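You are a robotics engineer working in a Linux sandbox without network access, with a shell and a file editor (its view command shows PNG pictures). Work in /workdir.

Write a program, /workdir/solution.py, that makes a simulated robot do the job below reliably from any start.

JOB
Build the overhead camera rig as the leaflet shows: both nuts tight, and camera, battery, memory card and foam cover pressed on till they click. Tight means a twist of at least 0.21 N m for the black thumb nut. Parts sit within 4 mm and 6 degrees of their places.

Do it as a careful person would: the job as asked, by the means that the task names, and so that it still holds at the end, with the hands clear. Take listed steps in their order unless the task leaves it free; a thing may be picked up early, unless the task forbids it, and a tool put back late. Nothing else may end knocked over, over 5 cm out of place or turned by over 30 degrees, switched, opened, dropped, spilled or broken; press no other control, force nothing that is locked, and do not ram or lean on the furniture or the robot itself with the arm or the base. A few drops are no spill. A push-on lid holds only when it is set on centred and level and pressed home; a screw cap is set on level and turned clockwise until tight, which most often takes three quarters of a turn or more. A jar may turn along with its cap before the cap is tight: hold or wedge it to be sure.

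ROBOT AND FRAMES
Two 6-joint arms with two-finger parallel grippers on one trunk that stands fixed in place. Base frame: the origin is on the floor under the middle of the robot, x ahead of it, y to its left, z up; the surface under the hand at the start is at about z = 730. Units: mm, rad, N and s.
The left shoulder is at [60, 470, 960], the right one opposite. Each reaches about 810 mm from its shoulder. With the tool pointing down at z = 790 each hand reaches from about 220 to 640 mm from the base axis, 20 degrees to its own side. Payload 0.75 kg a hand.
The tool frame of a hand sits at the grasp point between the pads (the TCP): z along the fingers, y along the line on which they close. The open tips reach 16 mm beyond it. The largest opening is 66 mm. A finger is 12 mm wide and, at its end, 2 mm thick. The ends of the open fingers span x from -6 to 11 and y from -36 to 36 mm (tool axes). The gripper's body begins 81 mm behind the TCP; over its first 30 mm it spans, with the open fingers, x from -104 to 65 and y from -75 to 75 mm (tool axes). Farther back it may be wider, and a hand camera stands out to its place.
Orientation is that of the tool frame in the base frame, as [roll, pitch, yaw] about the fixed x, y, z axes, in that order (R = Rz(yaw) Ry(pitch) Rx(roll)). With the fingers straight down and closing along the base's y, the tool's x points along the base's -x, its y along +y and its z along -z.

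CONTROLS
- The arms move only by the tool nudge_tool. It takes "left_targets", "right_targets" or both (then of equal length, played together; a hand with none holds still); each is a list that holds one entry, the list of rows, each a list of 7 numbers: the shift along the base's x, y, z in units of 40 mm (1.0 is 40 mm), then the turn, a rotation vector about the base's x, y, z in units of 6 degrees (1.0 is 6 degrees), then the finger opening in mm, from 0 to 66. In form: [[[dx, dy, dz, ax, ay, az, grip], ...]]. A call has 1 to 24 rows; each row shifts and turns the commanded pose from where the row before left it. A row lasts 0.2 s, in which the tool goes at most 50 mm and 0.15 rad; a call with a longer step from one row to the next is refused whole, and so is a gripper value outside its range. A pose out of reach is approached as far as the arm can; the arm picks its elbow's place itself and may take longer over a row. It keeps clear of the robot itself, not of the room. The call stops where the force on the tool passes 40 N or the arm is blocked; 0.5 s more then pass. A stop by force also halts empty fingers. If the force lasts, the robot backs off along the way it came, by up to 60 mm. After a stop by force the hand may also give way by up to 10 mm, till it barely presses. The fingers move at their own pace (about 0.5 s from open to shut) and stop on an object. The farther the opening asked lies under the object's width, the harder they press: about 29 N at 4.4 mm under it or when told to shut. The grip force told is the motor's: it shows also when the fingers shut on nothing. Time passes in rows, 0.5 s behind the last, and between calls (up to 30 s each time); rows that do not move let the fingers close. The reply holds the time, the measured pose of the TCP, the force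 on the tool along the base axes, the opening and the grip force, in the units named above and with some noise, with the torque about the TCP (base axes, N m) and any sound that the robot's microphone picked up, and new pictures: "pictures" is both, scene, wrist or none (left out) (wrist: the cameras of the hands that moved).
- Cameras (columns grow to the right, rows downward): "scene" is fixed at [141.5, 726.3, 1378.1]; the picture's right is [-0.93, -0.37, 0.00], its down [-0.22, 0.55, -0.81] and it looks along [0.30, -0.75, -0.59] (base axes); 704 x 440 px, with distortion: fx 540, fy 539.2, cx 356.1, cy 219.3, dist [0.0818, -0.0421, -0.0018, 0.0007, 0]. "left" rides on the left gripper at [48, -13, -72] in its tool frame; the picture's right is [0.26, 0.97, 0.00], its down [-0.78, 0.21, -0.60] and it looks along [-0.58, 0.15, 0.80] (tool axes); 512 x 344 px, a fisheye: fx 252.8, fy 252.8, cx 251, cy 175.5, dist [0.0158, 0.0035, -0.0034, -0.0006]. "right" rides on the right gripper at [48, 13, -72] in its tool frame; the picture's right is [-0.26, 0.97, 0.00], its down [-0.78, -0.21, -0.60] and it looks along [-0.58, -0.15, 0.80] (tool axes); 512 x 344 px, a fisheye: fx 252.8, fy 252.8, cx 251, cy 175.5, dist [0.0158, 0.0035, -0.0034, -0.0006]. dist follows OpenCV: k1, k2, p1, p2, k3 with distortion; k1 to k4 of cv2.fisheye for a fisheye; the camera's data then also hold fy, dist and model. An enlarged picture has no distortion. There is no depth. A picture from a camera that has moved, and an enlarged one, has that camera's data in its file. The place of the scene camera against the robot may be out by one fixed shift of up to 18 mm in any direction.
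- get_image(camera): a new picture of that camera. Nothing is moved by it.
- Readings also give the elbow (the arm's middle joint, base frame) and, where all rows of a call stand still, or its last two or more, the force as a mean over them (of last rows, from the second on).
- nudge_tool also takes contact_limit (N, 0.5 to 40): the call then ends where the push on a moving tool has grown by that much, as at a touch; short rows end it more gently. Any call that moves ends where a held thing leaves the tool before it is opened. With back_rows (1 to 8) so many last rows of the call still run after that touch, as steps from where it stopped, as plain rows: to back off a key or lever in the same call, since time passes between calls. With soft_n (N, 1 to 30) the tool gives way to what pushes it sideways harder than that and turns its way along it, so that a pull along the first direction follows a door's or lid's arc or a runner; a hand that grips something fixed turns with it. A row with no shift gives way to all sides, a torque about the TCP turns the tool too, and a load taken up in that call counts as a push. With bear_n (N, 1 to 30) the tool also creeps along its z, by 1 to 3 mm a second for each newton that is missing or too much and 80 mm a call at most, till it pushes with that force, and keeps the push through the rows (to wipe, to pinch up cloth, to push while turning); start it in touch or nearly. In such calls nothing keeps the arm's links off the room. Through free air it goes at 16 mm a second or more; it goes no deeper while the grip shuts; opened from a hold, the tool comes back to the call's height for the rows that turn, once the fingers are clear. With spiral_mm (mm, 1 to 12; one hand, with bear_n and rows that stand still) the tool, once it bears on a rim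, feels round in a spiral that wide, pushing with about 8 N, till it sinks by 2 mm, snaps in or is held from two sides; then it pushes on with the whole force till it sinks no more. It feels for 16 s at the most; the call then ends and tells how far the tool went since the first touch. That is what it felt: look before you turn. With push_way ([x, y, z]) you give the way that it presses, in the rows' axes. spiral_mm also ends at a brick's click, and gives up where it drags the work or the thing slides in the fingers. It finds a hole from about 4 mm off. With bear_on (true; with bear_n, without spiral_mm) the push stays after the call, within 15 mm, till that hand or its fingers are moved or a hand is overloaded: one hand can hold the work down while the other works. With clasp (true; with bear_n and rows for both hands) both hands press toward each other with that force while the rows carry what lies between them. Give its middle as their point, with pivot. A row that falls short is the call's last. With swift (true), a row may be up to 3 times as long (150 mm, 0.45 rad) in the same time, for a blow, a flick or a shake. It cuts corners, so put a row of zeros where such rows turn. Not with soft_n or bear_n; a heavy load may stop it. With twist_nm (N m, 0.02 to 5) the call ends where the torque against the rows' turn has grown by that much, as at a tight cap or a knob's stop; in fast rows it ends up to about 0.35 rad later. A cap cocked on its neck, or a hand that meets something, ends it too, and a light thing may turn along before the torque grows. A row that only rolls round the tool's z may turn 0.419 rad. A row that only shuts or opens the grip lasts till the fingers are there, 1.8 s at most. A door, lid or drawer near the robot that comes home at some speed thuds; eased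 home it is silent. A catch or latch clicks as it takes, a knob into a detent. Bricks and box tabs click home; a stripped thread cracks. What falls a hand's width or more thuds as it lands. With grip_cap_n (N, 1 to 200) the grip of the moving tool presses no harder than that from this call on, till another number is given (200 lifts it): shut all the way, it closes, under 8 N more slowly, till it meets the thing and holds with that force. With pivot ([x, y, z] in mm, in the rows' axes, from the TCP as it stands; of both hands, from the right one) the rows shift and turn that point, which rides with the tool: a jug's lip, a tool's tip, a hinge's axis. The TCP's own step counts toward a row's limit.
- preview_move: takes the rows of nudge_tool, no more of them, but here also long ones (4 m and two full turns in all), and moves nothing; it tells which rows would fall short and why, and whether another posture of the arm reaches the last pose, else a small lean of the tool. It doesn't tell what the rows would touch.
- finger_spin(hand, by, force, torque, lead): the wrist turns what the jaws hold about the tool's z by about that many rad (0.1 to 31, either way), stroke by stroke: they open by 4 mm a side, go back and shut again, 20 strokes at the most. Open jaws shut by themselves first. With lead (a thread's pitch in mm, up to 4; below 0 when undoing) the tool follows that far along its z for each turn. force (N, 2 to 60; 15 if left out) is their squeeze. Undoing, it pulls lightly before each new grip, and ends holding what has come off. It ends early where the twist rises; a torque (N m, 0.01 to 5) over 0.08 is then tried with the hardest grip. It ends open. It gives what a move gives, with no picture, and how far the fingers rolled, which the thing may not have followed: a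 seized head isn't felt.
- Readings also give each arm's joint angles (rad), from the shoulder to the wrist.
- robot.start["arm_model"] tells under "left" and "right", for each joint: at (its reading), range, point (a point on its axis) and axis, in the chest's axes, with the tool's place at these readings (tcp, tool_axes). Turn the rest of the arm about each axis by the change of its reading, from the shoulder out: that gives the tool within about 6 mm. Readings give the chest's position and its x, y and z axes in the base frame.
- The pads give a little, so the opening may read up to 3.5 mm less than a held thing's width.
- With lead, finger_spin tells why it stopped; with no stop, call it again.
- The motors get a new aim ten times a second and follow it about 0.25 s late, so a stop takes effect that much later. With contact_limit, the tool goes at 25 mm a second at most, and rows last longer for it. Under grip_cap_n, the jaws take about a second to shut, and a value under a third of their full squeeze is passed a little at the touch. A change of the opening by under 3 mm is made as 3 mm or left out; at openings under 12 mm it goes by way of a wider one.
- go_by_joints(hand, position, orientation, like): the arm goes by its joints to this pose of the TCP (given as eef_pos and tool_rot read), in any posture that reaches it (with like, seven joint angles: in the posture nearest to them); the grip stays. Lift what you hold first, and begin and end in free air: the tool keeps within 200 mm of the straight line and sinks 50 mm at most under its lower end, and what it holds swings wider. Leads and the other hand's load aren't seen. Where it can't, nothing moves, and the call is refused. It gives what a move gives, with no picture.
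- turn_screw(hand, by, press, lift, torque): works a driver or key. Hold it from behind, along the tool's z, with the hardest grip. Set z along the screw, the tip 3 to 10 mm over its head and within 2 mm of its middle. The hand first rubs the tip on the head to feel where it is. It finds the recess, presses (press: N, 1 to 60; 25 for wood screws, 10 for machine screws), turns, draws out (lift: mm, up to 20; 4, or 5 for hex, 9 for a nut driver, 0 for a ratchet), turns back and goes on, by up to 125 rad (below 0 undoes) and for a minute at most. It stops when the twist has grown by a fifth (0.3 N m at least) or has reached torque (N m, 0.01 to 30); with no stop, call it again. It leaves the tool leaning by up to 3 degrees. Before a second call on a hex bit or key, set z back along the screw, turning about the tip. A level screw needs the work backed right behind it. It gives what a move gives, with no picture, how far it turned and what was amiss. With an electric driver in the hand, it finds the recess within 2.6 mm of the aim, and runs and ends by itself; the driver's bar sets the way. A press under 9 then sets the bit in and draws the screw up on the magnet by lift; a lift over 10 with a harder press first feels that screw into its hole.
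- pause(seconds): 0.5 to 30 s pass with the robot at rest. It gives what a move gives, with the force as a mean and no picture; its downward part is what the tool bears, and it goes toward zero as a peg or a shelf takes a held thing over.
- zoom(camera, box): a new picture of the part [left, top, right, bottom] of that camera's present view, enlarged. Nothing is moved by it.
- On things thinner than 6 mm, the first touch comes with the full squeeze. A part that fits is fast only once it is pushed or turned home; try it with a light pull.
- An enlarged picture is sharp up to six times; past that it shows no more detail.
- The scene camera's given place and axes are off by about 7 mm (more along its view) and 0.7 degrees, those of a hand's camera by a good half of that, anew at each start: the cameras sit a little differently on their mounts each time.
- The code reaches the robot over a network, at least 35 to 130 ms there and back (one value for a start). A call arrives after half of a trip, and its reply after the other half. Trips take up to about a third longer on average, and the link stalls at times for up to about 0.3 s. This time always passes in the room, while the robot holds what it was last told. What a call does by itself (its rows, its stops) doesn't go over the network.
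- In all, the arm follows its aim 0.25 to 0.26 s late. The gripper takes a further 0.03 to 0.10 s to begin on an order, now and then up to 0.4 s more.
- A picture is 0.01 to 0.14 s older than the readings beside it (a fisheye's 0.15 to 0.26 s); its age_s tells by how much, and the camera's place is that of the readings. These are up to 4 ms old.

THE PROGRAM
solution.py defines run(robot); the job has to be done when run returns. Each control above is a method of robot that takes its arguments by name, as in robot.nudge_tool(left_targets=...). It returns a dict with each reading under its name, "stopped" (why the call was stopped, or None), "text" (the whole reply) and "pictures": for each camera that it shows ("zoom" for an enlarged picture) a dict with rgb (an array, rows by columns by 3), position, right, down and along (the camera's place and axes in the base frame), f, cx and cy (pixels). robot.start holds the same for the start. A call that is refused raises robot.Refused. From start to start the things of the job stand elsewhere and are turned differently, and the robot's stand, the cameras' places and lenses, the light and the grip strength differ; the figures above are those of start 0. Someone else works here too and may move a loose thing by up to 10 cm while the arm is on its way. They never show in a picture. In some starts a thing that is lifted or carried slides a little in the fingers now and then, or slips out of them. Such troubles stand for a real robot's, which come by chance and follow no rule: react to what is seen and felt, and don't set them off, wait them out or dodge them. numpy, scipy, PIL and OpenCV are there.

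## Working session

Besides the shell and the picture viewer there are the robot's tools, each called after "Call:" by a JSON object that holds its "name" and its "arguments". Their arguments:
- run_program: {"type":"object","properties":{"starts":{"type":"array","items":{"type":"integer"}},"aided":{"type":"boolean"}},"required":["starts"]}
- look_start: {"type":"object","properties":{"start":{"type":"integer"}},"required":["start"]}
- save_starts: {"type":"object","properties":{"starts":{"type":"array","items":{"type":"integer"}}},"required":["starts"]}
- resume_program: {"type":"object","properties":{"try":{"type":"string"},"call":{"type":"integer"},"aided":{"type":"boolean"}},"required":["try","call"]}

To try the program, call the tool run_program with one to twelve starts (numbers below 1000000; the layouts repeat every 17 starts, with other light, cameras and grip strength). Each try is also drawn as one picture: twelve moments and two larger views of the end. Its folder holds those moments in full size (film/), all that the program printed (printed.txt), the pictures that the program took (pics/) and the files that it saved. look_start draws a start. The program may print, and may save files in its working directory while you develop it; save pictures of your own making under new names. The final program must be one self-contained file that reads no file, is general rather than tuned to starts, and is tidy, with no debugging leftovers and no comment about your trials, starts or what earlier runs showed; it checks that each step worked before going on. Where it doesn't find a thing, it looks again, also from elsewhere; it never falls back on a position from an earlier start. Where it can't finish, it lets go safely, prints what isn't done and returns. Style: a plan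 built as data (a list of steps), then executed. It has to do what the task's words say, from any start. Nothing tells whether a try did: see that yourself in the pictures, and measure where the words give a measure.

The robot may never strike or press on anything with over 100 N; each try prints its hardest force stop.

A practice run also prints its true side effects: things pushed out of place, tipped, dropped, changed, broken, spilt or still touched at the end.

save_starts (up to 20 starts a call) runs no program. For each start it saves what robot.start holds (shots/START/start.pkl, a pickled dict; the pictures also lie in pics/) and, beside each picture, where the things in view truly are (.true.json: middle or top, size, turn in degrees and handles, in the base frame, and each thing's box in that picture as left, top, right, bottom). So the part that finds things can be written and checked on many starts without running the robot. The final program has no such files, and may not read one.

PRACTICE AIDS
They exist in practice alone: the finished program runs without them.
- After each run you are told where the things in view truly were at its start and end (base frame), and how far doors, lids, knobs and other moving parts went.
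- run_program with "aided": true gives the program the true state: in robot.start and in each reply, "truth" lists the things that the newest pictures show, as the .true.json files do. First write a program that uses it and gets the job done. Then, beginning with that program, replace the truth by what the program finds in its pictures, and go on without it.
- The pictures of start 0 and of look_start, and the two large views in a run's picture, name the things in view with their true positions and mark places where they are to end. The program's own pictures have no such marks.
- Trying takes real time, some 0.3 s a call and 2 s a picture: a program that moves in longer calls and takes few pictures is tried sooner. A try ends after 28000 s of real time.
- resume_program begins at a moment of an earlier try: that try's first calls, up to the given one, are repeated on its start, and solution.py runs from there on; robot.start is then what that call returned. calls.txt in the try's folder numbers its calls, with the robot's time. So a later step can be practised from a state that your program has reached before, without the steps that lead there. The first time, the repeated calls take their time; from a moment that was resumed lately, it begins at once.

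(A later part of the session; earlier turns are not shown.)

```bash
cd /workdir && cat src/j_find.py src/m_skill.py
```

```text
# ---------------------------------------------------------------- finding things

HALF_BOARD = BOARD.size[:2] / 2
BRIDGE_ON_BOARD = shift(-95, 0, 14)
SEARCHED = np.array([span(-200, 270, -520, 520, -12, 40)])
SURE_FIT, CLEAR_FIT = 0.55, 0.65
# For the left hand, and mirrored for the right: a place on the board, the way to look at it, and from how far.
BEARINGS = [((0, 0), (1, -0.5, -2), 380), ((40, 0), (0, -1, -1.5), 380), ((-50, 0), (0, 0, -1), 400),
            ((0, 40), (1, 0, -1), 380), ((60, -40), (0.5, -0.5, -1), 420), ((-40, 0), (0.5, 0.3, -1), 340)]
SURVEY = [((20, 100), (1, 0, -1), 400), ((-110, 200), (0, 0, -1), 330), ((20, 330), (0.5, 0, -1), 330)]
SEARCH_SPOTS = np.array([(x, y) for y in (380, -380, 190, -190, 0) for x in (-110, 80)], float)


def let_down(kind, T, half, drop):
    """A pose on the plane of a slab's top let down on the slab, beside it or across its edge; and whether it is level."""
    centre, corners = carry(T, kind.shape.centre)[:2], carry(T, kind.blocks).reshape(-1, 3)
    i = np.argmax(np.abs(centre) - half)
    outward = np.eye(3)[i] * np.sign(centre[i])
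    beyond = corners[corners[:, 2] < corners[:, 2].min() + 2] @ outward - half[i]
    over = abs(centre[i]) - half[i]
    if over < 0:
        return T, over < -8
    if beyond.min() > 0:
        return shift(z=-drop) @ T, beyond.min() > 4
    edge = pose(outward * half[i])
    tip = rotation(np.cross((0, 0, 1), outward) * np.arcsin(drop / max(beyond.max(), 30)))
    return edge @ pose(R=tip) @ inv(edge) @ T, False


class Finder(Traveller):
    """Searches pictures for things whose places are not known."""

    def __init__(self, robot):
        super().__init__(robot)
        self.bridge, self.foot = [self.add(name, kind) for name, kind in LOOSE][:2]
        self.probe = Frame(self.belief)

    def grounds(self, kind):
        """The big things on the board that a thing of this kind may have fallen on."""
        fallen = self.foot.built and (kind is BRIDGE or not kind.tops)
        return [t for t in self.things if fallen and t.known and t.kind.tops and t.kind is not kind and is_low(t.blocks).any()]

    def laid(self, kind, T):
        """A pose on the board's plane let down on a big thing, the board or the table; and whether it is level."""
        for ground in self.grounds(kind):
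            frame = upright(inv(self.board.T) @ ground.T)
            local = shift(z=frame[2, 3]) @ inv(frame) @ T
            for sx, sy, top in ground.kind.tops:
                if ground is self.foot:
                    on_top, level = let_down(kind, local, (sx / 2, sy / 2), top)
                    if carry(on_top, kind.shape.centre)[2] > carry(T, kind.shape.centre)[2] - top + 1.5:
                        return shift(z=top) @ frame @ on_top, level
                elif (np.abs(carry(local, kind.shape.centre)[:2]) < (sx / 2, sy / 2)).all():
                    return shift(z=top) @ frame @ local, False
        return let_down(kind, T, HALF_BOARD, BOARD_Z - TABLE_Z)

    def lay(self, frame, kind, T, mm, leans):
        """Believe that a part's frame lies within so many mm of this pose on the board's plane, or leans on something there."""
        T, level = self.laid(kind, T)
        T, loose = self.board.T @ shift(z=10 * leans) @ T, 12 if leans else 0.3 if level else 5
        frame.put(None, T, (mm, mm, loose + 0.1), (loose, loose, mm), axes=SAME, about=carry(T, kind.shape.centre))

    def patches(self, hand, picture, thing):
        """How well each pixel has the thing's colour, and which pixels show a ground where nothing known stands."""
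        view, grounds = inv(hand.camera.T) @ self.board.T, self.grounds(thing.kind)
        free = ~picture.cover(self.screen(picture, hand, [t for t in self.things if t.rides_on(thing)], grounds), 3)
        if self.surveyed:
            free &= picture.cover(carry(view, SEARCHED)) & ~picture.cover(carry(view, ROUND_BOARD[::2]), 6)
        tops = [free & picture.cover(carry(inv(hand.camera.T), t.blocks[is_low(t.blocks)]), 3) for t in grounds]
        tint = picture.tint(thing.kind.colour, free & picture.cover(carry(view, BOARD.blocks[:1])) & ~np.any(tops, 0))
        for ground, top in zip(grounds, tops):
            odd = picture.stands_out(top) if top.any() else 1
            tint[top] *= odd
            free[top] = ground is self.foot or odd > 0.3
        return tint * free, free

    def guesses(self, hand, picture, thing, rests):
        """Poses on the board's plane at which the thing's outline fits a patch of its colour, the best first."""
        kind, view = thing.kind, inv(hand.camera.T) @ self.board.T
        eye, tint = inv(view), self.patches(hand, picture, thing)[0]

        def under(pixel, T):
            """T shifted so that, once it is let down, its middle shows at the pixel."""
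            ray, centre = eye[:3, :3] @ picture.rays(pixel), carry(shift(z=22) @ T, kind.shape.centre)
            for _ in range(3):
                T = shift(*(eye[:3, 3] + ray * (centre[2] - eye[2, 3]) / min(ray[2], -0.1) - centre)[:2]) @ T
                centre = carry(self.laid(kind, T)[0], kind.shape.centre)
            return T

        scale = picture.f * -eye[2, 2] / eye[2, 3]
        density = cv2.GaussianBlur(cv2.resize(tint, None, fx=0.25, fy=0.25, interpolation=cv2.INTER_AREA),
                                   (0, 0), max(scale * np.sort(kind.size)[1] / 13, 1))
        peaks = np.argwhere((density > 0.25) & (density >= cv2.dilate(density, np.ones((7, 7)))))
        peaks = peaks[np.argsort(-density[peaks[:, 0], peaks[:, 1]])[:5], ::-1] * 4.0 + 1.5
        found, wide = [], cv2.dilate(tint, None, iterations=3)
        for peak, rest in itertools.product(peaks, rests):
            for T in kind.headings(rest, 600 / scale / norm((rest[:3, :3] @ kind.size)[:2])):
                T = under(peak, T)
                for fit in picture.slide(kind.shape, view @ self.laid(kind, T)[0], scale * (0.3 * kind.size.max() + 5), 1):
                    score = fit.score * (0.4 + 0.6 * picture.sample(wide, picture.project(fit.points)).mean())
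                    found.append((score, under(picture.project(carry(fit.T, kind.shape.centre)), T)))
        best = []
        for score, T in sorted(found, key=lambda guess: -guess[0]):
            if len(best) < 6 and score > 0.2 and all(norm(gap(T, other) * (1, 1, 1, 30, 30, 30)) > 12 for other in best):
                best.append(T)
        before = inv(self.board.T) @ thing.T
        return [max(T @ kind.alike, key=lambda turned: (turned * before)[:3, :3].sum()) for T in best]

    def judge(self, hand, picture, thing, guesses, tumbled):
        """Fit the thing from each guess: how well its edges, its silhouette and its colour agree, the guess, the fit,
        and whether it leans on something; the best first."""
        shape, (tint, free) = thing.kind.shape, self.patches(hand, picture, thing)
        judged = []
        for (T, start), leans in itertools.product(guesses, (False, True) if tumbled else [False]):
            self.lay(self.probe, thing.kind, T, 6, leans)
            prior, spread = inv(hand.camera.T) @ self.probe.T, self.belief.spread(self.probe, hand.camera)
            fit = picture.settle(shape, prior if start is None else start, prior, spread, 8)
            fit = picture.polish(shape, fit, prior, spread) if fit.score > 0.35 - 0.1 * leans else fit
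            inner = picture.cover(carry(fit.T, shape.triangles))
            near, far = (cv2.dilate(inner.astype(np.uint8), None, iterations=n) > 0 for n in (3, 8))
            shown = (inner & free).sum() / (inner.sum() + 1) * picture.inside(picture.project(carry(fit.T, shape.points))).mean()
            if shown > 0.6 and len(fit.points):
                rim = picture.sample(cv2.erode(np.float32(inner), None, iterations=2), picture.project(fit.points)) < 0.9
                colour = tint[inner & free].mean() - tint[far & ~near].mean()
                bonus = picture.mark_bonus(thing.kind, fit.T) - TWIN_MARGIN * (T[2, 2] < 0.9) - 0.15 * leans
                judged.append((np.average(fit.matches, weights=1 + 2 * rim) + 0.3 * (colour + shown - 1.7) + bonus, T, fit, leans))
        return sorted(judged, key=lambda entry: -entry[0])

    def search(self, hand, picture, thing, tumbled):
        """Look for the thing all over a wide picture, and make sure of it in an enlarged one."""
        kind = thing.kind
        rests = kind.rests if self.setbacks > 1 else kind.steady if tumbled or kind is FOAM else kind.steady[:1]
        judged = self.judge(hand, picture, thing, [(T, None) for T in self.guesses(hand, picture, thing, rests)], tumbled)
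        if not judged or judged[0][0] < SURE_FIT - 0.1:
            return False
        place = judged[0][2].T
        close = self.snap(hand, np.concatenate([carry(hand.camera.T @ place @ twin, kind.shape.corners)
                                                for twin in (SAME, *kind.twins)]))
        guesses = [(T, fit.T) for worth, T, fit, _ in judged[:4] if worth > judged[0][0] - 0.2]
        guesses += [(judged[0][1] @ twin, fit.T) for twin in kind.twins
                    for fit in close.slide(kind.shape, place @ twin, 6 * close.f / place[2, 3], 1)]
        judged = self.judge(hand, close, thing, guesses, tumbled)
        if not judged or judged[0][0] < (SURE_FIT if hand.bearings else CLEAR_FIT):
            return False
        _, T, fit, leans = judged[0]
        self.lay(thing, kind, T, 60, leans)
        self.accept(hand, thing, fit)
        thing.known, thing.sightings = True, thing.sightings + 1
        return True

    def lay_out_kit(self):
        """The bridge's props tell where the board is, and the board where to look for the racks."""
        T = upright(self.bridge.T) @ inv(BRIDGE_ON_BOARD)
        self.board.put(None, shift(z=BOARD_Z - T[2, 3]) @ T, (40, 40, 0.3), (0.1, 0.1, 10))
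        self.belief.update(self.board, self.bridge, inv(BRIDGE_ON_BOARD), np.diag([4, 4, 4, 1e5, 1e5, 1e5]), 0, 0)
        self.board.known = self.surveyed = True
        for name, kind, place, contents in RACKS:
            rack = self.add(name, kind)
            rack.put(self.board, self.board.T @ place, (5, 5, 0.3), (0.2, 0.2, 2))
            rack.known = True
            for part_name, part_kind, slot in contents:
                part = self.add(part_name, part_kind)
                part.put(rack, rack.T @ slot, (0.6, 0.6, 0.5), (0.8, 0.8, 1.5))
                part.known, part.sightings = True, 1

    def overview(self, hand, spot, direction, distance):
        """A wide picture of a spot on the board, given as for the left hand; None if there is no place to take it from."""
        mirror = np.array([1, hand.sign, 1])
        q = self.viewpoint(hand, carry(self.board.T, (*spot, 0) * mirror), distance, facing(direction * mirror), self.things)
        if q is not None:
            hand.grip = hand.grip if hand.holds else WIDEST
            self.travel(hand, q)
            return self.snap(hand)

    def take_bearings(self, hand, *view):
        """Learn how the arm's readings are off from a picture of the bridge and the foot, if they fit it clearly."""
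        picture, seen = self.overview(hand, *view), False
        for thing in (self.bridge, self.foot) if picture else ():
            if thing.known:
                seen |= bool(self.sight(hand, picture, thing, CLEAR_FIT))
            elif thing is self.bridge or self.surveyed:
                seen |= self.search(hand, picture, thing, False)
            if self.bridge.known and not self.surveyed:
                self.lay_out_kit()
        hand.bearings += seen and self.foot.known

    def scan(self, hand, *view, tumbled=False):
        """Take a wide picture of a place: sight the known things in it, and search it for the others."""
        picture, absent = self.overview(hand, *view), set()
        if picture is None:
            return
        for thing in sorted(self.things, key=lambda thing: thing not in (self.bridge, self.foot)):
            if thing.known and not any(thing.rides_on(h) for h in self.hands):
                thing.sightings += bool(self.sight(hand, picture, thing, SURE_FIT))
        for thing in self.things:
            if not (thing.known or thing.kind in absent or self.search(hand, picture, thing, tumbled)):
                absent.add(thing.kind)

    def survey(self):
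        """Calibrate the arms on the big parts, and find everything else."""
        for hand in self.hands:
            self.set_grip(hand, 24, 3)
            self.check_mount(hand)
            hand.grip = WIDEST
        for view, hand in itertools.product(BEARINGS, self.hands):
            if hand.bearings < 2:
                self.take_bearings(hand, *view)
        if not all(hand.bearings for hand in self.hands):
            raise Trouble('the bridge and the foot do not show clearly')
        for view, hand in itertools.product(SURVEY, self.hands):
            self.scan(hand, *view)
        for thing in self.things:
            if thing.kind.colour == 'brown' and not thing.sightings:
                thing.known = False
        for thing in self.things:
            if not self.find(thing):
                raise Trouble('the %s is nowhere to be seen' % thing.name)

    def outlook(self, x, y, distance):
        """The free hand nearest to a spot on the board, and a view of that spot from a chance direction."""
        hand = min(self.hands, key=lambda hand: (bool(hand.holds or hand.way_out), -y * hand.sign))
        return hand, (x, y * hand.sign), (*self.chance.uniform(-0.5, 0.5, 2) + (0.4, -0.3), -1), distance

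    def find(self, thing):
        """Search for a thing from ever other places, first round where it was last believed to be; True once it is known."""
        spots = list(SEARCH_SPOTS)
        if thing.sightings:
            last = np.clip(carry(inv(self.board.T), thing.centre)[:2], -HALF_BOARD, HALF_BOARD)
            spots = sorted(spots + [last, last], key=lambda spot: norm(spot - last))
        for x, y in spots:
            if not thing.known:
                self.scan(*self.outlook(x, y, 300), tumbled=thing.sightings + self.setbacks > 0)
        return thing.known

    def relocate(self, thing):
        """Make sure of the place of a rack or of the foot; True if it has been moved, with all that stands in it."""
        before = thing.T
        for _ in range(4):
            hand, *view = self.outlook(*(inv(self.board.T) @ before)[:2, 3], 280 + 0.4 * thing.kind.size.max())
            picture = self.overview(hand, *view)
            if picture and (self.sight(hand, picture, thing, SURE_FIT) or self.search(hand, picture, thing, False)):
                break
        return norm(gap(before, thing.T) * (1, 1, 1, 100, 100, 100)) > 5


# ---------------------------------------------------------------- taking and leaving things

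# How a thing may have moved in the fingers: a slide downward in mm and a swivel in degrees.
SLIPS = [(mm, 0) for mm in range(0, 46, 2)] + [(0, s * degrees) for degrees in range(6, 70, 6) for s in SIDES]
# A thing that lies lower than this, in mm, is taken with the fingertips resting on what it lies on.
FLAT = 8
# So far under a thing's width, in mm, the fingers press with all their force on what is hard, and gently on foam.
SQUEEZE = 13


def around(point, size):
    return point + block(2 * size, 2 * size, -size, size)


class Handler(Planner):
    """Picks things up, passes them from hand to hand and sets them down."""

    def lose(self, thing):
        thing.put(None, thing.T, 30, 20)
        thing.known = False

    def face(self, hand, thing):
        """Bring the hand's camera to see the thing from the side; False if there is no place to do so."""
        q = self.viewpoint(hand, thing.centre, 130 + thing.kind.size.max(), lambda cameras: 3 * np.abs(cameras[:, 2, 2] + 0.45),
                           (thing, thing.parent))
        if q is not None:
            self.travel(hand, q)
        return q is not None

    def inspect(self, hand, thing, twins=False):
        """Look at a loose thing close by, and tell it from its look-alike poses if asked; if it is not there, it is lost."""
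        for _ in range(2):
            picture = self.snap(hand, thing.blocks.reshape(-1, 3))
            if twins and thing.parent is None:
                self.tell_apart(hand, picture, thing)
            if self.sight(hand, picture, thing) is not False:
                return
            thing.doubt(4, 4, about=thing.centre)
        carried_off = (thing.built or thing.support is not thing) and self.relocate(thing.support)
        if not (carried_off or thing.built or thing.parent in self.hands):
            self.lose(thing)
        raise Trouble('the %s is not where it was' % thing.name)

    def reconsider(self, thing):
        """Look afresh, from a chance direction, at a loose thing that seems to offer no grip."""
        hand, *view = self.outlook(*carry(inv(self.board.T), thing.centre)[:2], 220)
        if self.overview(hand, *view):
            thing.doubt(3, 3, about=thing.centre)
            self.inspect(hand, thing, twins=True)

    def square_up(self, hand, local, mm, degrees):
        """What the fingers grip is square and centred between them, but may slide and swivel there by about so much."""
        tool, across = inv(local), hand.hold.grasp[:3, 1]
        tool = pose(tool[:3, 3] - across * (across @ (tool[:3, 3] - hand.hold.grasp[:3, 3])),
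                    rotation(np.cross(tool[:3, 1], across)) @ tool[:3, :3])
        hand.holds.put(hand, hand.T @ inv(tool), (mm, 0.35, mm), (0.5, degrees, 0.5), hand.T, hand.T[:3, 3])

    def fit_in_fingers(self, hand, eye, picture, *place):
        """Fit the held thing near a place in the fingers, given as to square_up: the evidence for it, the fit and that place."""
        self.square_up(hand, *place)
        fit = self.match(eye, picture, hand.holds)
        return picture.evidence(fit) if fit and fit.score > 0.35 else 0.0, fit, place

    def likely_slips(self, hand, eye, picture, local):
        """The few places in the fingers, after a slip from the given one, at which the held thing fits the picture best."""
        thing, view, down = hand.holds, inv(eye.camera.T) @ hand.T, unit(-hand.T[2, :3] * (1, 0, 1))
        places = [shift(*mm * down) @ turn('y', degrees) @ local for mm, degrees in SLIPS
                  if mm < 0.6 * thing.kind.size.max() and not thing.kind.give]
        fits = [(picture.evidence(fit), place) for place in places for fit in picture.slide(thing.shape, view @ place, 12, 1)]
        return [local] + [place for _, place in sorted(fits, key=lambda entry: -entry[0])[:3]]

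    def sight_in_fingers(self, hand, eye):
        """Find, with one hand's camera, how the thing sits in the fingers; False if it does not show."""
        before = centre = hand.holds.local
        picture = self.snap(eye, hand.holds.blocks.reshape(-1, 3), 20)
        best = self.fit_in_fingers(hand, eye, picture, before, 1.2, 2.5)
        while True:
            slipped = max((self.fit_in_fingers(hand, eye, picture, place, 3, 5)
                           for place in self.likely_slips(hand, eye, picture, centre)), key=lambda entry: entry[0])
            if slipped[0] <= 1.1 * best[0] + 15:
                break
            best, centre = slipped, inv(hand.T) @ eye.camera.T @ slipped[1].T
        self.square_up(hand, *best[2])
        if best[0] > 0:
            self.accept(eye, hand.holds, best[1])
        return best[0] > 0

    def check_hold(self, hand, eye=None):
        """Make sure that the thing is still in the fingers, and find how it sits there; True if it has barely moved.
        The eye of the other hand looks too, if it is at hand."""
        thing, before = hand.holds, hand.holds.local
        if not hand.gripping:
            raise Trouble('the %s has slipped out' % thing.name)
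        self.square_up(hand, before, 1.5, 3)
        seen = [self.sight_in_fingers(hand, looker) for looker in (None if hand.blind else hand, eye) if looker]
        if seen and not any(seen):
            raise Trouble('the %s does not show in the fingers' % thing.name)
        return norm(gap(inv(before), inv(thing.local)) * (1, 1, 1, 40, 40, 40)) < 5

    def home_in(self, hand, goal, mm):
        """Go to a pose, and make up for what the arm falls short of it; gives how far off it still is."""
        for _ in range(3):
            self.glide({hand: goal}, 9)
            off = norm(gap(hand.T, goal)[:3])
            if not mm < off < 7:
                break
        return off

    def approach(self, hold, thing):
        """Bring the open fingers round the thing, by sight."""
        hand, planned = hold.hand, hold.T @ hold.grasp
        grasp = inv(thing.T) @ planned
        hand.hold, hand.grip = hold._replace(grasp=grasp, before=None), opening_for(hold.width)
        self.travel(hand, hold.q[-1], hold.q)
        self.inspect(hand, thing, twins=True)
        if norm(gap(planned, thing.T @ grasp) * (1, 1, 1, 50, 50, 50)) > 9:
            raise Trouble('the %s lies otherwise than it seemed to' % thing.name)
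        self.home_in(hand, thing.T @ grasp @ shift(z=4 - hold.back), 2.5)
        self.inspect(hand, thing)
        hand.way_out = [thing.T @ grasp @ shift(z=-hold.back)]
        if self.home_in(hand, thing.T @ grasp, 1.6) > 3:
            thing.doubt(3, 4, about=thing.centre)
            raise Trouble('the fingers do not get round the %s' % thing.name)

    def shut(self, hand, thing):
        width = hand.hold.width
        with contextlib.suppress(Stopped):
            self.set_grip(hand, width - SQUEEZE, 4)
        if not hand.gripping or not width - 2 * thing.kind.give - 7 < hand.opening < width + 3:
            hand.grip = opening_for(width)
            thing.doubt(3, 4, about=thing.centre)
            raise Trouble('the fingers did not shut on the %s' % thing.name)

    def take_over(self, hand, thing):
        kind, hold = thing.kind, hand.hold
        hand.holds, hand.blind = thing, hand.hides(kind, inv(hold.grasp), hold.width)
        if kind.give:
            thing.shape = kind.shape.squeezed(hold.grasp[:3, 1], hand.opening / hold.width)
        self.square_up(hand, inv(hand.T) @ thing.T, 1.2, 2.5)

    def pick(self, thing, hold):
        hand, rise = hold.hand, lift_for(thing)
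        self.approach(hold, thing)
        if np.ptp(thing.blocks[..., 2]) < FLAT:
            self.glide({hand: shift(z=-3) @ hand.T}, 3, free=False)
        self.shut(hand, thing)
        if thing.parent is not None:
            thing.parent.doubt((1.5, 1.5, 0), (0, 0, 1))
        self.take_over(hand, thing)
        hand.way_out = [shift(z=rise) @ hand.T]
        self.back_out(hand, 8)
        self.check_hold(hand)

    def back_out(self, hand, pace=12.0):
        """Leave a tight place by the way that was noted on going in."""
        while hand.way_out:
            self.glide({hand: hand.way_out.pop(0)}, pace)

    def release(self, hand):
        hand.holds = None
        self.set_grip(hand, opening_for(hand.hold.width), 3)
        hand.way_out = [hand.T @ shift(z=-hand.hold.back)]
        self.back_out(hand)

    def confirm_hold(self, hand, eye=None):
        if not self.check_hold(hand, eye):
            raise Trouble('the %s has moved in the fingers' % hand.holds.name)

    def bring(self, hold, station):
        self.travel(hold.hand, hold.q[station], hold.q)
        self.confirm_hold(hold.hand)

    def hand_over(self, thing, give, take):
        self.bring(give, 0)
        T = thing.T @ inv(give.T) @ take.T
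        take = take._replace(T=T, q=[nearest(take.hand.angles(T @ take.grasp @ shift(z=-take.back)), take.q[-1])])
        self.approach(take, thing)
        self.shut(take.hand, thing)
        take.hand.way_out = []
        self.take_over(take.hand, thing)
        self.release(give.hand)
        self.check_hold(take.hand)

    def set_down(self, thing, hold):
        hand = hold.hand
        self.bring(hold, -3)
        goal = hold.T @ inv(thing.local)
        hand.way_out = [shift(z=25) @ goal]
        self.glide({hand: shift(z=6) @ goal})
        self.glide({hand: shift(z=-1.5) @ goal}, 4, free=False)
        thing.put(None, shift(z=hold.T[2, 3] - thing.T[2, 3]) @ upright(thing.T), (1.5, 1.5, 0.4), (0.3, 0.3, 2))
        self.release(hand)
        self.inspect(hand, thing)

    def lay_aside(self, thing, hand):
        """Put down what the hand holds on a free part of the board, however it sits in the fingers, to be found afresh."""
        hold = hand.hold._replace(cost=0.0, grasp=inv(thing.local))
        ways = (turn('z', np.arange(0, 360, 30))[:, None] @ turn('y', np.arange(-90, 91, 7.5)) @ DOWN @ thing.local).reshape(-1, 4, 4)
        corners = spread_blocks(ways, thing.kind.blocks).reshape(len(ways), -1, 3)
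        ways = shift(*-corners.mean(1).T[:2], 2 - corners[..., 2].min(1)) @ ways
        rests = np.array(thing.kind.steady)[:, None] @ thing.kind.alike
        askew = 1 - (ways[:, 2, :3] @ rests[..., 2, :3].reshape(-1, 3).T).max(1)
        places = np.array([shift(x, y) for x in range(-120, 121, 40) for y in range(-320, 321, 40)])
        poses = (places[:, None] @ ways).reshape(-1, 4, 4)
        inside = (np.abs(spread_blocks(poses, thing.kind.blocks)[..., :2]) < HALF_BOARD - 30).all((1, 2, 3))
        poses, askew = self.board.T @ poses[inside], np.tile(askew, len(places))[inside]
        cost = strain(hand.angles(poses @ hold.grasp)).min(1) + 100 * askew + np.abs(poses[:, 1, 3]) / 150
        cost += self.chance.random(len(poses))
        poses, cost = poses[np.argsort(cost)[:3000]], np.sort(cost)[:3000]
        others = np.concatenate([t.blocks[t is self.board:] for t in self.things if t.known and t is not thing])
        room = clearance(spread_blocks(poses, thing.kind.blocks), others)
        for height, T in itertools.product((0, 6, 12), poses[np.argsort(cost + 30 / np.maximum(room - 5, 0.1))[:150]]):
            for there in self.placed([hold], thing, shift(z=height) @ T, 25):
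                self.travel(hand, there.q[-3], there.q)
                self.glide({hand: there.T @ hold.grasp}, 5, free=False)
                self.lose(thing)
                return self.release(hand)
        raise Trouble('there is no room to lay the %s aside' % thing.name)

    def empty_hands(self):
        for hand in self.hands:
            if hand.holds:
                self.lay_aside(hand.holds, hand)

    def withdraw(self):
        self.empty_hands()
        for hand in self.hands:
            hand.grip = WIDEST
            self.park(hand)

    def recover(self, setbacks):
        """After a trouble: note what has left the fingers, get the hands into free air and look at what they hold.
        Every few setbacks they put it down, for a fresh grip."""
        self.setbacks = setbacks
        for hand in self.hands:
            if hand.holds and not hand.gripping:
                self.lose(hand.holds)
                hand.holds, hand.way_out = None, hand.way_out or [hand.T]
            if not hand.holds and hand.way_out:
                self.set_grip(hand, opening_for(hand.hold.width), 3)
            self.back_out(hand)
            if hand.holds:
                with contextlib.suppress(Trouble):
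                    self.check_hold(hand)
        if setbacks % 4 == 0:
            self.empty_hands()
```

```bash
cd /workdir && cat src/k_plan.py
```

```text
# ---------------------------------------------------------------- choosing how to grip

FINGER_ROOM, GRIP_ERROR = 8.0, 3.0
REGRASP, DETOUR = 2.5, 50

# A hand that holds a thing by a grasp, firm or makeshift, and comes in from so far back. T is the thing's pose, turned
# to suit the grasp; q holds the postures at the stations, and before is the same hold where the thing was earlier.
Hold = namedtuple('Hold', 'cost hand grasp width back firm T q before', defaults=[None] * 8)
NO_HOLD = Hold(np.inf)


def cheapest(holds):
    return min(holds, key=lambda hold: hold.cost, default=NO_HOLD)


def opening_for(width):
    return min(width + 2 * FINGER_ROOM, WIDEST)


def lift_for(thing):
    return 25.0 if thing.parent is None else thing.lift


def stations(tools, rise, back):
    """The tool's poses on the way up from a grasp, and last the one from which it comes in or to which it backs off."""
    heights = np.linspace(0, rise, int(rise / 30) + 2)
    return np.stack([shift(z=h) @ tools for h in heights] + [tools @ shift(z=-back / 2), tools @ shift(z=-back)], -3)


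class Planner(Finder):
    """Chooses grasps that serve both where a thing lies and where it goes, with a regrasp between if need be."""

    def grasps(self, hand, thing, makeshifts=False):
        """The holds, not yet placed anywhere, that leave the thing itself clear of the gripper.
        After setbacks their costs are shaken, so that other ones get a turn."""
        kind, holds = thing.kind, []
        usable = (kind.costs < MAKESHIFT) | makeshifts
        for width in np.unique(kind.widths[usable]):
            k = np.flatnonzero((kind.widths == width) & usable)
            tool = np.concatenate([finger_blocks(width + 4), hand.body])
            room = np.min([clearance(spread_blocks(kind.grasps[k] @ shift(z=-back), tool), kind.blocks) for back in (0, 20, 40)], 0)
            k = k[room > 1]
            for cost, grasp, back in zip(kind.costs[k], kind.grasps[k], kind.standoff(kind.grasps[k], width)):
                extra = 0.8 * hand.hides(kind, inv(grasp), width) + self.chance.uniform(0, 0.5 * max(self.setbacks - 1, 0))
                holds.append(Hold(cost + extra, hand, grasp, width, back, cost < MAKESHIFT))
        return holds

    def reach(self, hand, tools, rise, back):
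        """The postures along the stations of each tool pose, for either bend of the wrist, and their strain."""
        qs = hand.angles(stations(tools, rise, back)).swapaxes(-2, -3)
        cost = strain(qs)
        cost = 0.5 * (cost.max(-1) + cost[..., 0]) + hand.unease(qs[..., 0, :])
        cost[np.abs(qs - qs[..., :1, :]).max((-1, -2)) > 1.3] = np.inf
        lowest = (tools[..., 2, :3] @ hand.body.reshape(-1, 3).T).min(-1) + tools[..., 2, 3]
        cost[lowest < TABLE_Z + 4] = np.inf
        return cost, qs

    def placed(self, holds, thing, T, rise, graze=0):
        """Those of one hand's holds that work with the thing at the pose T, each at its best posture.
        The fingers may graze other things by so many mm."""
        if not holds:
            return []
        hand, poses = holds[0].hand, T @ thing.kind.alike
        cost, qs = self.reach(hand, poses @ np.array([hold.grasp for hold in holds])[:, None], rise,
                              np.array([hold.back for hold in holds])[:, None])
        cost, qs = cost.reshape(len(holds), -1), qs.reshape(len(holds), -1, *qs.shape[-2:])
        widths, fixed = np.array([hold.width for hold in holds]), self.obstacles([thing])
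        best, choice = np.full(len(holds), np.inf), np.zeros(len(holds), int)
        for trial in np.argsort(cost, 1).T[:20]:
            pending = np.flatnonzero(cost[np.arange(len(holds)), trial] < best - 0.1)
            for width in np.unique(widths[pending]):
                k = pending[widths[pending] == width]
                blocks = hand.blocks_at(qs[k, trial[k]], opening_for(width))
                room = np.minimum(clearance(blocks[:, :8], fixed), clearance(blocks[:, 8:], fixed) / 2 - 1 - graze)
                room = room.reshape(len(k), -1).min(1)
                tightness = np.where(room > 1, 3 / np.maximum(room, 1), 5 - 2 * room) - 3 / 14
                total = np.where(room > 1 - graze, cost[k, trial[k]] + tightness, np.inf)
                choice[k] = np.where(total < best[k], trial[k], choice[k])
                best[k] = np.minimum(best[k], total)
        return [hold._replace(cost=hold.cost + best[i], T=poses[choice[i] // 2], q=qs[i, choice[i]], before=hold)
                for i, hold in enumerate(holds) if np.isfinite(best[i])]

    def swing(self, hold, thing):
        """The turns about its upright axis, in degrees, between which the hand can go with the thing."""
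        hand, angles = hold.hand, np.arange(-90, 91, 6)
        qs = hand.angles(hold.T @ turn('z', angles) @ hold.grasp)[:, int(hold.q[0][4] < 0)]
        blocks, fixed = hand.blocks_at(qs, opening_for(hold.width)), self.obstacles([thing])
        free = (strain(qs) < 4) & (clearance(blocks[:, :8], fixed) > 1) & (clearance(blocks[:, 8:], fixed) > 10)
        free[1:] &= np.abs(np.diff(qs, axis=0)).max(1) < 0.3
        return (max(angles[~free & (angles > 0)].min(initial=96) - 6, 0), min(angles[~free & (angles < 0)].max(initial=-96) + 6, 0))

    def turning_hold(self, thing, seat, rise):
        """The best hold for screwing the thing down to its seat: one with long strokes, and as nearly from above as may be."""
        holds = [hold for hand in self.hands for hold in self.placed(self.grasps(hand, thing), thing, seat, rise)]
        return cheapest(hold._replace(cost=hold.cost + (120 / (np.ptp(self.swing(hold, thing)) + 1)) ** 2 + 2 * hold.grasp[2, 2])
                        for hold in holds)

    def hopes(self, holds, thing, poses):
        """For each pose of the thing a lower bound of the cost of any of one hand's holds there."""
        if not holds:
            return np.full(len(poses), np.inf)
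        alike = thing.kind.alike[::max(len(thing.kind.alike) // 8, 1)]
        tools = poses[:, None, None] @ alike[:, None] @ np.array([hold.grasp for hold in holds])
        return (strain(holds[0].hand.angles(tools)).min(-1) + [hold.cost for hold in holds]).min((1, 2))

    def spots(self, thing, rests):
        """Poses of the thing, in the given rests, on free parts of the board and of the foot's plate."""
        radius = max(norm((rest[:3, :3] @ thing.kind.size)[:2]) for rest in rests) / 2
        on_board = [self.board.T @ shift(x, y) for x in np.arange(-165 + radius, 150, 24) for y in np.arange(-324, 325, 36)]
        on_foot = [self.foot.T @ shift(x, y, PLATE) for x in (radius - 54, 0) for y in (-70, -35, 0, 35, 70)]
        places = np.array(on_board + on_foot)
        pad = np.array([block(2 * radius + 10, 2 * radius + 10, 3, 60)])
        places = places[clearance(spread_blocks(places, pad), self.obstacles([thing])) > 0]
        return (places[:, None] @ np.concatenate([thing.kind.headings(rest, 30) for rest in rests])).reshape(-1, 4, 4)

    def meetings(self, thing, rests):
        """Poses in the air over the board, turned like the given rests, where one hand may pass the thing to the other."""
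        x = self.board.T[0, 3]
        places = np.array([shift(x + dx, y, z) for dx in (-110, -50) for y in (-70, 0, 70) for z in (820, 900, 1000)])
        poses = (places[:, None] @ np.concatenate([thing.kind.headings(rest, 22.5) for rest in rests])).reshape(-1, 4, 4)
        return poses[clearance(spread_blocks(poses, thing.kind.blocks), self.obstacles([thing])) > 25]

    def pairs(self, gives, takes):
        """The cheapest pair of holds by which two hands can have the thing at once."""
        def blocks(hold):
            return hold.hand.blocks_at(hold.q[[0, -2, -1]], opening_for(hold.width))

        best = (NO_HOLD, NO_HOLD)
        if not gives or not takes:
            return best
        costs, bodies = np.array([take.cost for take in takes]), np.array([blocks(take) for take in takes])
        tools = np.array([take.T @ take.grasp for take in takes])
        for give in sorted(gives, key=lambda hold: hold.cost):
            tool = give.T @ give.grasp
            k = np.flatnonzero((give.cost + costs + 0.6 < best[0].cost + best[1].cost)
                               & ((norm(tools[:, :3, 3] - tool[:3, 3], 1) > 24) | (np.abs(tools[:, :3, 1] @ tool[:3, 1]) < 0.3)))
            room, body = np.full(len(k), FAR), blocks(give)
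            for mine, theirs in ((0, 0), (0, 1), (1, 0), (0, 2), (2, 0)):
                room = np.minimum(room, clearance(bodies[k, theirs], body[mine]))
                k, room = k[room > 3], room[room > 3]
            total = costs[k] + 15 / room
            if len(k) and give.cost + total.min() < best[0].cost + best[1].cost:
                best = (give, takes[k[total.argmin()]]._replace(cost=total.min()))
        return best

    def regrasp(self, thing, firsts, lasts, bound, penalty):
        """The cheapest way, under the bound, from one of the first holds to one of the last:
        the hold that leaves the thing, the one that takes it again, and whether they meet in the air."""
        firsts, lasts = ({hand: sorted((h for h in holds if h.hand is hand), key=lambda hold: hold.cost)[:90]
                          for hand in self.hands} for holds in (firsts, lasts))
        kind, best = thing.kind, (NO_HOLD, NO_HOLD, False)
        options = [(False, kind.rests[:1], 0), (True, kind.rests[:1], 2)] if kind.stands else [(True, kind.rests[:1], 0)]
        for in_air, rests, extra in options + [(True, kind.rests[1:], 6)] * (len(kind.rests) > 1):
            extra += penalty
            if extra + cheapest(sum(firsts.values(), [])).cost + cheapest(sum(lasts.values(), [])).cost > bound:
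                continue
            poses = self.meetings(thing, rests) if in_air else self.spots(thing, rests)
            hope = {(i, hand): self.hopes(holds[hand], thing, poses) for i, holds in enumerate((firsts, lasts)) for hand in self.hands}
            ways = [(hope[0, a][k] + hope[1, b][k] + extra, poses[k], a, b) for k in range(len(poses))
                    for a in self.hands for b in self.hands if a is not b or not in_air]
            ways.sort(key=lambda way: way[0] + 0.6 * self.chance.random())
            fruitful = 0
            for least, T, a, b in ways[:40 if in_air else 250]:
                if least < bound - 0.1 and fruitful < 6:
                    takes = self.placed(lasts[b], thing, T, 25)
                    gives = self.placed(firsts[a], thing, T, 25) if takes else []
                    give, take = self.pairs(gives, takes) if in_air else (cheapest(gives), cheapest(takes))
                    fruitful += give.cost + take.cost < 5
                    if give.cost + take.cost + extra < bound:
                        bound, best = give.cost + take.cost + extra, (give, take, in_air)
        return bound, best

    def detour(self, thing, firsts, firm, lasts):
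        """A regrasp to one of the firm holds, if possible to one from which a further regrasp leads to one of the last."""
        for _ in range(8):
            others = [hold._replace(cost=hold.cost + self.chance.uniform(0, 2) + max(hold.grasp[2, 2], 0)) for hold in firm]
            cost, (give, take, in_air) = self.regrasp(thing, firsts, others, np.inf, DETOUR)
            if not in_air or self.regrasp(thing, [take.before], lasts, DETOUR, 0)[0] < DETOUR:
                break
        return cost, (give, take, in_air)

    def plan(self, thing, seat, rise, penalty):
        """The cost of bringing the thing to the seat, and the next thing to do for it: 'pick', 'insert' or
        'set down' with a hold, or 'pass' with two. A hold that is already taken may be a little too deep.
        Where one regrasp is not enough, it takes a detour, and failing that the thing is laid aside."""
        holder = thing.parent if thing.parent in self.hands else None
        grasps = {hand: self.grasps(hand, thing, self.setbacks > 0) for hand in self.hands}
        firm = [hold for hand in self.hands for hold in grasps[hand] if hold.firm]

        def serving(holds, *place):
            return [hold for hand in self.hands for hold in self.placed([h for h in holds if h.hand is hand], thing, *place)]

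        if holder:
            firsts = [holder.hold._replace(cost=0.0, grasp=inv(thing.local))]
        else:
            firsts = serving(sum(grasps.values(), []), thing.T, lift_for(thing), min(self.setbacks, 4) * (thing.parent is None))
        spare = GRIP_ERROR if holder else 0
        direct = cheapest(serving([first for first in firsts if first.firm], shift(z=spare) @ seat, rise - spare))
        cost, give = direct.cost, NO_HOLD
        if cost > penalty + 1:
            lasts = serving(firm, seat, rise)
            if not firsts or not lasts:
                return np.inf, None, ()
            cost, (give, take, in_air) = self.regrasp(thing, firsts, lasts, cost, penalty)
        if np.isinf(cost):
            cost, (give, take, in_air) = self.detour(thing, firsts, firm, lasts)
        if np.isinf(cost) and holder:
            return 2 * DETOUR, 'lay aside', [holder]
        if np.isinf(cost):
            anyhow = min(firsts, key=lambda hold: hold.cost + self.chance.uniform(0, 4))
            return 2 * DETOUR if self.setbacks > 2 else np.inf, 'pick', [anyhow]
        if not holder:
            return cost, 'pick', [(direct if give is NO_HOLD else give).before]
        if give is NO_HOLD:
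            return cost, 'insert', [direct]
        return (cost, 'pass', [give, take]) if in_air else (cost, 'set down', [give])
```

```bash
cd /workdir && cat src/n_fit.py
```

```text
# ---------------------------------------------------------------- putting parts in

HOVER, SEATED = 12.0, 4.5
BEST_PLACE = (495, -45)
THREAD, PITCH, TEST_STROKE = 7.0, 1.25, 45
# Twists in N m: one at which a nut may have come down, and the 0.21 that is asked for with the arm's friction on top.
SNUG, TIGHT = 0.2, 0.29


def footing(bases):
    """The frame in which a part's place is given: its base, or the line from one post's top to the other's."""
    if len(bases) == 1:
        return bases[0].T
    left, right = (carry(base.T, (0, 0, POST_LENGTH)) for base in bases)
    return pose((left + right) / 2) @ turn('z', np.degrees(np.arctan2(right[0] - left[0], left[1] - right[1])))


class Seat:
    """Where a held part is to go: a pose on its bases, reached along their upright axis."""

    def __init__(self, step, bases, thing, hold):
        self.step, self.bases, self.thing, self.hand = step, bases, thing, hold.hand
        self.local = pose(step.place[:3, 3], (inv(footing(bases)) @ hold.T)[:3, :3])
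        self.drift = np.zeros(2)
        self.ends = np.array([(0, s * POST_Y, 0) for s in SIDES] if len(bases) > 1 else [(0, 0, 0)], float)

    def pose(self, height=0.0):
        return footing(self.bases) @ shift(z=height) @ self.local

    def tool(self, height):
        return shift(*self.drift) @ self.pose(height) @ inv(self.thing.local)

    @property
    def height(self):
        return (inv(self.pose()) @ self.thing.T)[2, 3]

    @property
    def mouths(self):
        """Where the part first meets its bases."""
        return carry(self.pose(self.step.depth), self.ends)

    def error(self):
        """How far the part's ends are off their axes, and how far it is turned, in degrees."""
        off = inv(self.pose()) @ self.thing.T
        return (norm((carry(off, self.ends) - self.ends)[:, :2], 1).max(),
                lean_of(off) if self.thing.kind.round else np.degrees(norm(rotvec(off))))


class Fitter(Handler):
    """Lines parts up by sight and slides them home by feel."""

    def __init__(self, robot):
        super().__init__(robot)
        self.built, self.last = {}, None

    def bases(self, step):
        return [self.built[name] for name in step.bases]

    def post_watch(self, seat, hold):
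        """Bring the free hand's camera to see the mouth from across the holding hand's view."""
        hand, eye = seat.hand, self.other(seat.hand)
        mouth = min(seat.mouths, key=lambda point: norm(point - eye.shoulder))
        view = unit((mouth - hand.camera.T[:3, 3]) * (1, 1, 0))
        path = hand.blocks_at(hold.q, WIDEST).reshape(-1, 8, 3)
        q = self.viewpoint(eye, mouth + (0, 0, 4), 170, lambda cameras: 1.5 * np.abs(cameras[:, :3, 2] @ view)
                           + 2 * np.abs(cameras[:, 2, 2] + 0.35), (seat.thing, *seat.bases), path)
        if q is None:
            return self.park(eye)
        eye.grip = WIDEST
        self.travel(eye, q)
        return eye

    def watch(self, seat, eye):
        """Sight the part and its bases from both hands."""
        things, seen = [seat.thing, *seat.bases], []
        for hand, mouth in itertools.product(filter(None, (seat.hand, eye)), seat.mouths):
            near = [t for t in self.things if t.built and t not in things and norm(t.centre - mouth) < 130]
            points = np.r_[around(mouth, 32), around(seat.hand.T[:3, 3], 22)]
            seen.append(self.look(hand, things + near, points))
        for thing, results in zip(things, zip(*seen)):
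            if False in results and True not in results:
                thing.doubt(1.5, 1.5)
                if thing.built:
                    self.foot.doubt((4, 4, 0), (0, 0, 1.5))
                    self.relocate(self.foot)
                raise Trouble('the %s is not as it was thought to be' % thing.name)

    def line_up(self, seat, eye):
        """Hold the part square over the mouth, a little above it."""
        step, seat.drift = seat.step, np.zeros(2)
        for k, height in enumerate((7, 5, 3.5, 3, 3, 3)):
            self.glide({seat.hand: seat.tool(step.depth + height)}, 6)
            if k < 2:
                self.watch(seat, eye)
            mm, degrees = seat.error()
            if k > 0 and mm < 0.5 * step.leeway and degrees < 1:
                return

    def lowest(self, seat):
        """How low the part can be brought before the fingers, once open, would touch something."""
        hand, heights = seat.hand, np.arange(seat.step.short + GRIP_ERROR, -3.1, -1)
        tools = np.array([seat.tool(height) for height in heights])
        room = clearance(spread_blocks(tools, finger_blocks(opening_for(hand.hold.width))), self.obstacles())
        return heights[np.minimum.accumulate(room) > 0.5].min(initial=heights[0])

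    def wiggle(self, seat):
        """Bear lightly on the part where it sticks and move it round in a spiral; True if it sinks."""
        hand, stuck = seat.hand, seat.height
        push = np.array([0, 0, -3.5]), seat.pose(stuck)[:3, 3]
        turns = np.arange(7) * 2 * np.pi / 7
        for radius in (1.5, 2.7, 4):
            self.lead(hand, hand.q, [shift(radius * np.cos(a), radius * np.sin(a)) @ seat.tool(stuck) for a in turns]
                      + [seat.tool(stuck)], push=push)
            if seat.height < stuck - 2:
                return True
        return False

    def slide_in(self, seat):
        """Lower the part, by small steps at the mouth, and wiggle it where it sticks; True if it gets far enough."""
        hand, step = seat.hand, seat.step
        q, height, snags = hand.q, seat.height, 0
        low = self.lowest(seat)
        enough = max(low, 0) + step.catch
        while height > low and (step.finish == 'rest' or seat.height > enough):
            height = max(height - (3.5 if height > step.depth - 10 else 20), low)
            q = self.lead(hand, q, [seat.tool(height)])
            if seat.height < step.depth - 8:
                seat.drift = 0.6 * (seat.thing.T - seat.pose(seat.height))[:2, 3]
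            if seat.height > enough and (seat.height > height + 4 or height == low):
                snags += 1
                if snags > 3 or not self.wiggle(seat):
                    return False
                q, height = hand.q, seat.height
        return seat.height < enough

    def press_home(self, seat):
        """Push straight down, ever harder, till the part clicks."""
        hand, trim, calm = seat.hand, np.zeros(3), seat.hand.force * (1, 1, 0)
        direction = unit(np.r_[0.005 * (seat.bases[0].T[:2, 3] - seat.pose()[:2, 3]), -1])
        try:
            for newtons in range(6, 32, 3):
                if self.clicked:
                    break
                q = hand.line(seat.tool(seat.height), 99)[-1]
                self.play({hand: [hand.command(q, (newtons * direction + trim, seat.thing.centre))]}, 3)
                trim += 0.4 * (newtons * direction + hand.force - 0.5 * calm) * (1, 1, 0.5)
        except Stopped:
            pass
        hand.way = np.zeros(6)
        self.play({hand: [hand.command(hand.q, (3 * direction, seat.thing.centre))]}, 1)
        return self.clicked

    def stroke(self, seat, hold, height, angles, degrees, wait, **limits):
        """Move the hand round the nut between two angles, by so many degrees a row, after some rows for the fingers."""
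        angles = np.r_[angles[:1] * wait, np.linspace(*angles, int(np.ptp(angles) / degrees) + 2)[1:]]
        self.lead(seat.hand, seat.hand.q, seat.pose(height) @ turn('z', angles) @ hold.grasp, 40, **limits)

    def twist(self, seat, hold, height, start, end, testing):
        """Grip the nut and turn it; gives the angle reached and the twist borne, SNUG if the stroke went astray."""
        hand, axis = seat.hand, seat.pose(height)
        hand.grip = hold.width - 8
        try:
            self.stroke(seat, hold, height - 1.5, [start, end], 4 if testing else 8, 3, twist_nm=1.0)
        except Stopped:
            return yaw_of(inv(axis) @ hand.T @ inv(hold.grasp)), SNUG
        if not hand.gripping:
            raise Trouble('the fingers did not shut on the %s' % seat.thing.name)
        astray = norm((hand.T @ inv(hold.grasp) - axis)[:2, 3]) > 6
        return end, max(hand.moment[2] + np.cross((hand.T - axis)[:3, 3], hand.force)[2] / 1000, SNUG * astray)

    def tighten(self, step):
        """Screw a nut down by long strokes, then by short ones till it is seen to be down and has twice been tight.
        The strokes end at chance angles, since the twist that the fingers pass on varies with the nut's facets."""
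        bases = self.bases(step)
        nut = next(thing for thing in self.things if thing.kind is step.kind and thing.parent is bases[0])
        hold = self.turning_hold(nut, footing(bases) @ step.place, THREAD)
        if hold is NO_HOLD:
            raise Trouble('no way is seen to turn the %s' % nut.name)
        hand, seat, (first, last) = hold.hand, Seat(step, bases, nut, hold), self.swing(hold, nut)
        self.park(self.other(hand))
        self.approach(hold._replace(T=seat.pose(seat.height)), nut)
        hand.way_out.insert(0, hand.T)
        height, start, testing, tight = np.clip(seat.height, 0, THREAD), 0, False, 0
        for count in range(10 + int(10 * 360 / max(first - last, 20))):
            end = max(start - TEST_STROKE, last) if testing else last
            end += self.chance.uniform(0, min((start - end) / 2.5, 20))
            height = max(height - 0.9 * PITCH * (start - end) / 360, 0)
            end, borne = self.twist(seat, hold, height, start, end, testing)
            testing, tight = borne >= SNUG, tight + (borne > TIGHT)
            start, hand.grip = min(first, TEST_STROKE / 2) if testing else first, hold.width + 12
            if testing:
                self.set_grip(hand, hand.grip)
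            self.stroke(seat, hold, height, [end, start], 8, 1)
            hand.learn(hand.q - 2 * STILL * hand.way)
            nut.put(bases[0], seat.pose(height), (0.3, 0.3, 1.5), 0.5)
            if count % 6 == 0 or tight > 1:
                self.watch(seat, None)
                if tight > 1 and seat.height < 3:
                    nut.put(bases[0], seat.pose(), 0.4, 0.5)
                    self.unsettle(bases)
                    self.built[step.name] = nut
                    return self.back_out(hand)
                height, tight = np.clip((height + seat.height) / 2, 0, THREAD), tight * (seat.height < 3)
        raise Trouble('the %s does not get tight' % nut.name)

    def seen_height(self, thing, base, place, lookers):
        """How high above its place on the base the thing is seen; None if it does not show there."""
        pictures = [(hand, self.snap(hand, carry(place, thing.kind.shape.corners), 20)) for hand in lookers]
        worth = {}
        for height in (0, 8, 16, 24):
            thing.put(base, shift(z=height) @ place, (0.8, 0.8, 2.5), thing.kind.rock)
            fits = filter(None, (self.match(hand, picture, thing) for hand, picture in pictures))
            worth[height] = np.mean([fit.score for fit in fits] or [0]) - 0.1 * (height > 0)
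        thing.put(base, shift(z=max(worth, key=worth.get)) @ place, (0.8, 0.8, 2.5), thing.kind.rock)
        seen = []
        for hand, picture in pictures:
            self.sight(hand, picture, base)
            seen.append(self.sight(hand, picture, thing))
        return (inv(base.T) @ thing.T)[2, 3] - (inv(base.T) @ place)[2, 3] if any(seen) else None

    def check_seat(self, step, thing, place, lookers=(), clicked=False):
        """Make sure by sight that a part that no hand holds sits in its place, and note it as built."""
        base = self.bases(step)[0]
        height = self.seen_height(thing, base, base.T @ place, lookers)
        for hand in () if clicked else self.hands:
            if (height is None or height > SEATED) and self.face(hand, thing):
                height = self.seen_height(thing, base, base.T @ place, [hand])
        if not clicked and height is None:
            self.lose(thing)
            raise Trouble('the %s does not show in its place' % step.name)
        thing.known = True
        if not clicked and (height > SEATED or step.finish == 'click'):
            thing.lift = max(step.depth - height, 0) + HOVER
            raise Trouble('the %s sticks %.0f mm above its place' % (step.name, height))
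        thing.put(base, base.T @ place, (0.8, 0.8, 0.4), thing.kind.rock)
        thing.name, thing.built, self.built[step.name] = step.name, True, thing

    def insert(self, step, thing, hold):
        hand = hold.hand
        seat = Seat(step, self.bases(step), thing, hold)
        self.travel(hand, hold.q[-3], hold.q)
        eye = self.post_watch(seat, hold)
        for _ in range(5):
            self.confirm_hold(hand, eye)
            self.watch(seat, eye)
            self.line_up(seat, eye)
            hand.way_out, self.clicked = [seat.tool(step.depth + HOVER)], False
            done = self.slide_in(seat) and (self.press_home(seat) if step.finish == 'click' else self.look(hand, [thing]) != [False])
            self.unsettle(seat.bases)
            if done:
                break
            self.back_out(hand)
        else:
            raise Trouble('the %s does not go in' % thing.name)
        thing.put(seat.bases[0], footing(seat.bases) @ step.place, (0.6, 0.6, 4), 1.5)
        place = thing.local
        self.release(hand)
        self.unsettle(seat.bases)
        self.check_seat(step, thing, place, list(filter(None, (hand, eye))), step.finish == 'click')

    def unsettle(self, bases):
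        """A touch may have shifted the bases in their own seats, and the foot on the board."""
        self.foot.doubt((1, 1, 0), (0, 0, 0.4))
        for base in bases:
            while base is not self.foot:
                base.doubt((0.3, 0.3, 0), (0.5, 0.5, 0.8))
                base = base.parent

    def mount(self, step):
        """Bring a part of the step's kind to its place, regrasping it as often as it takes."""
        bases = self.bases(step)
        for moves in range(8):
            spare = [t for t in self.things if t.kind is step.kind and not t.built]
            held = [t for t in spare if t.parent in self.hands]
            missing = [t for t in spare if not self.find(t)]
            seat, rise = shift(z=step.short) @ footing(bases) @ step.place, step.depth + HOVER - step.short
            if missing and norm((missing[0].T - seat)[:2, 3]) < 15:
                return self.check_seat(step, missing[0], inv(bases[0].T) @ footing(bases) @ step.place)
            if missing:
                raise Trouble('the %s is nowhere to be seen' % missing[0].name)
            best = (np.inf,)
            for thing in held or sorted(spare, key=lambda t: (t is not self.last, -t.centre[1])):
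                plan = (*self.plan(thing, seat, rise, REGRASP + moves), thing)
                best = min(best, plan, key=lambda plan: plan[0])
                if best[0] < 9:
                    break
            if np.isinf(best[0]):
                for thing in spare:
                    if thing.parent is None:
                        self.reconsider(thing)
                break
            _, action, holds, self.last = best
            if action == 'insert':
                return self.insert(step, self.last, *holds)
            skills = {'pick': self.pick, 'pass': self.hand_over, 'set down': self.set_down, 'lay aside': self.lay_aside}
            skills[action](self.last, *holds)
        raise Trouble('no way is seen to bring the %s to its place' % step.name)

    def draw_foot(self):
        """Draw the foot, by both its sockets, some way toward the place that the arms reach best."""
        foot = self.foot
        self.built['foot'], foot.built = foot, True
        shifts = np.array([shift(-r * np.cos(a), -r * np.sin(a)) for r in (20, 30, 40) for a in np.radians([0, 15, 30, 45])])
        room = clearance(spread_blocks(shifts @ foot.T, FOOT.blocks + (0, 0, 2)), self.obstacles([foot, self.board]))
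        gain = norm(foot.T[:2, 3] - BEST_PLACE) - norm((shifts @ foot.T)[:, :2, 3] - BEST_PLACE, 1) - 99 * (room < 8)
        if gain.max() < 15:
            return
        move, holds = shifts[gain.argmax()], []
        for hand in self.hands:
            own = [hold for hold in self.placed(self.grasps(hand, foot), foot, foot.T, 0)
                   if (inv(foot.T) @ hold.T @ hold.grasp)[1, 3] * hand.sign > 0]
            holds.append(cheapest(self.placed(own, foot, move @ foot.T, 0)).before)
        if None in holds:
            return
        for hold in holds:
            self.approach(hold, foot)
        for hold in holds:
            self.shut(hold.hand, foot)
        starts = [hand.T for hand in self.hands]
        self.glide({hand: shift(z=2) @ move @ hand.T for hand in self.hands}, 5, free=False)
        went = np.mean([hand.T[:2, 3] - T[:2, 3] for hand, T in zip(self.hands, starts)], 0)
        foot.local = shift(*went) @ foot.local
        foot.doubt((3, 3, 0), (0, 0, 1))
        for hand in self.hands:
            self.release(hand)
        for hand in self.hands:
            self.look(hand, [foot])
```

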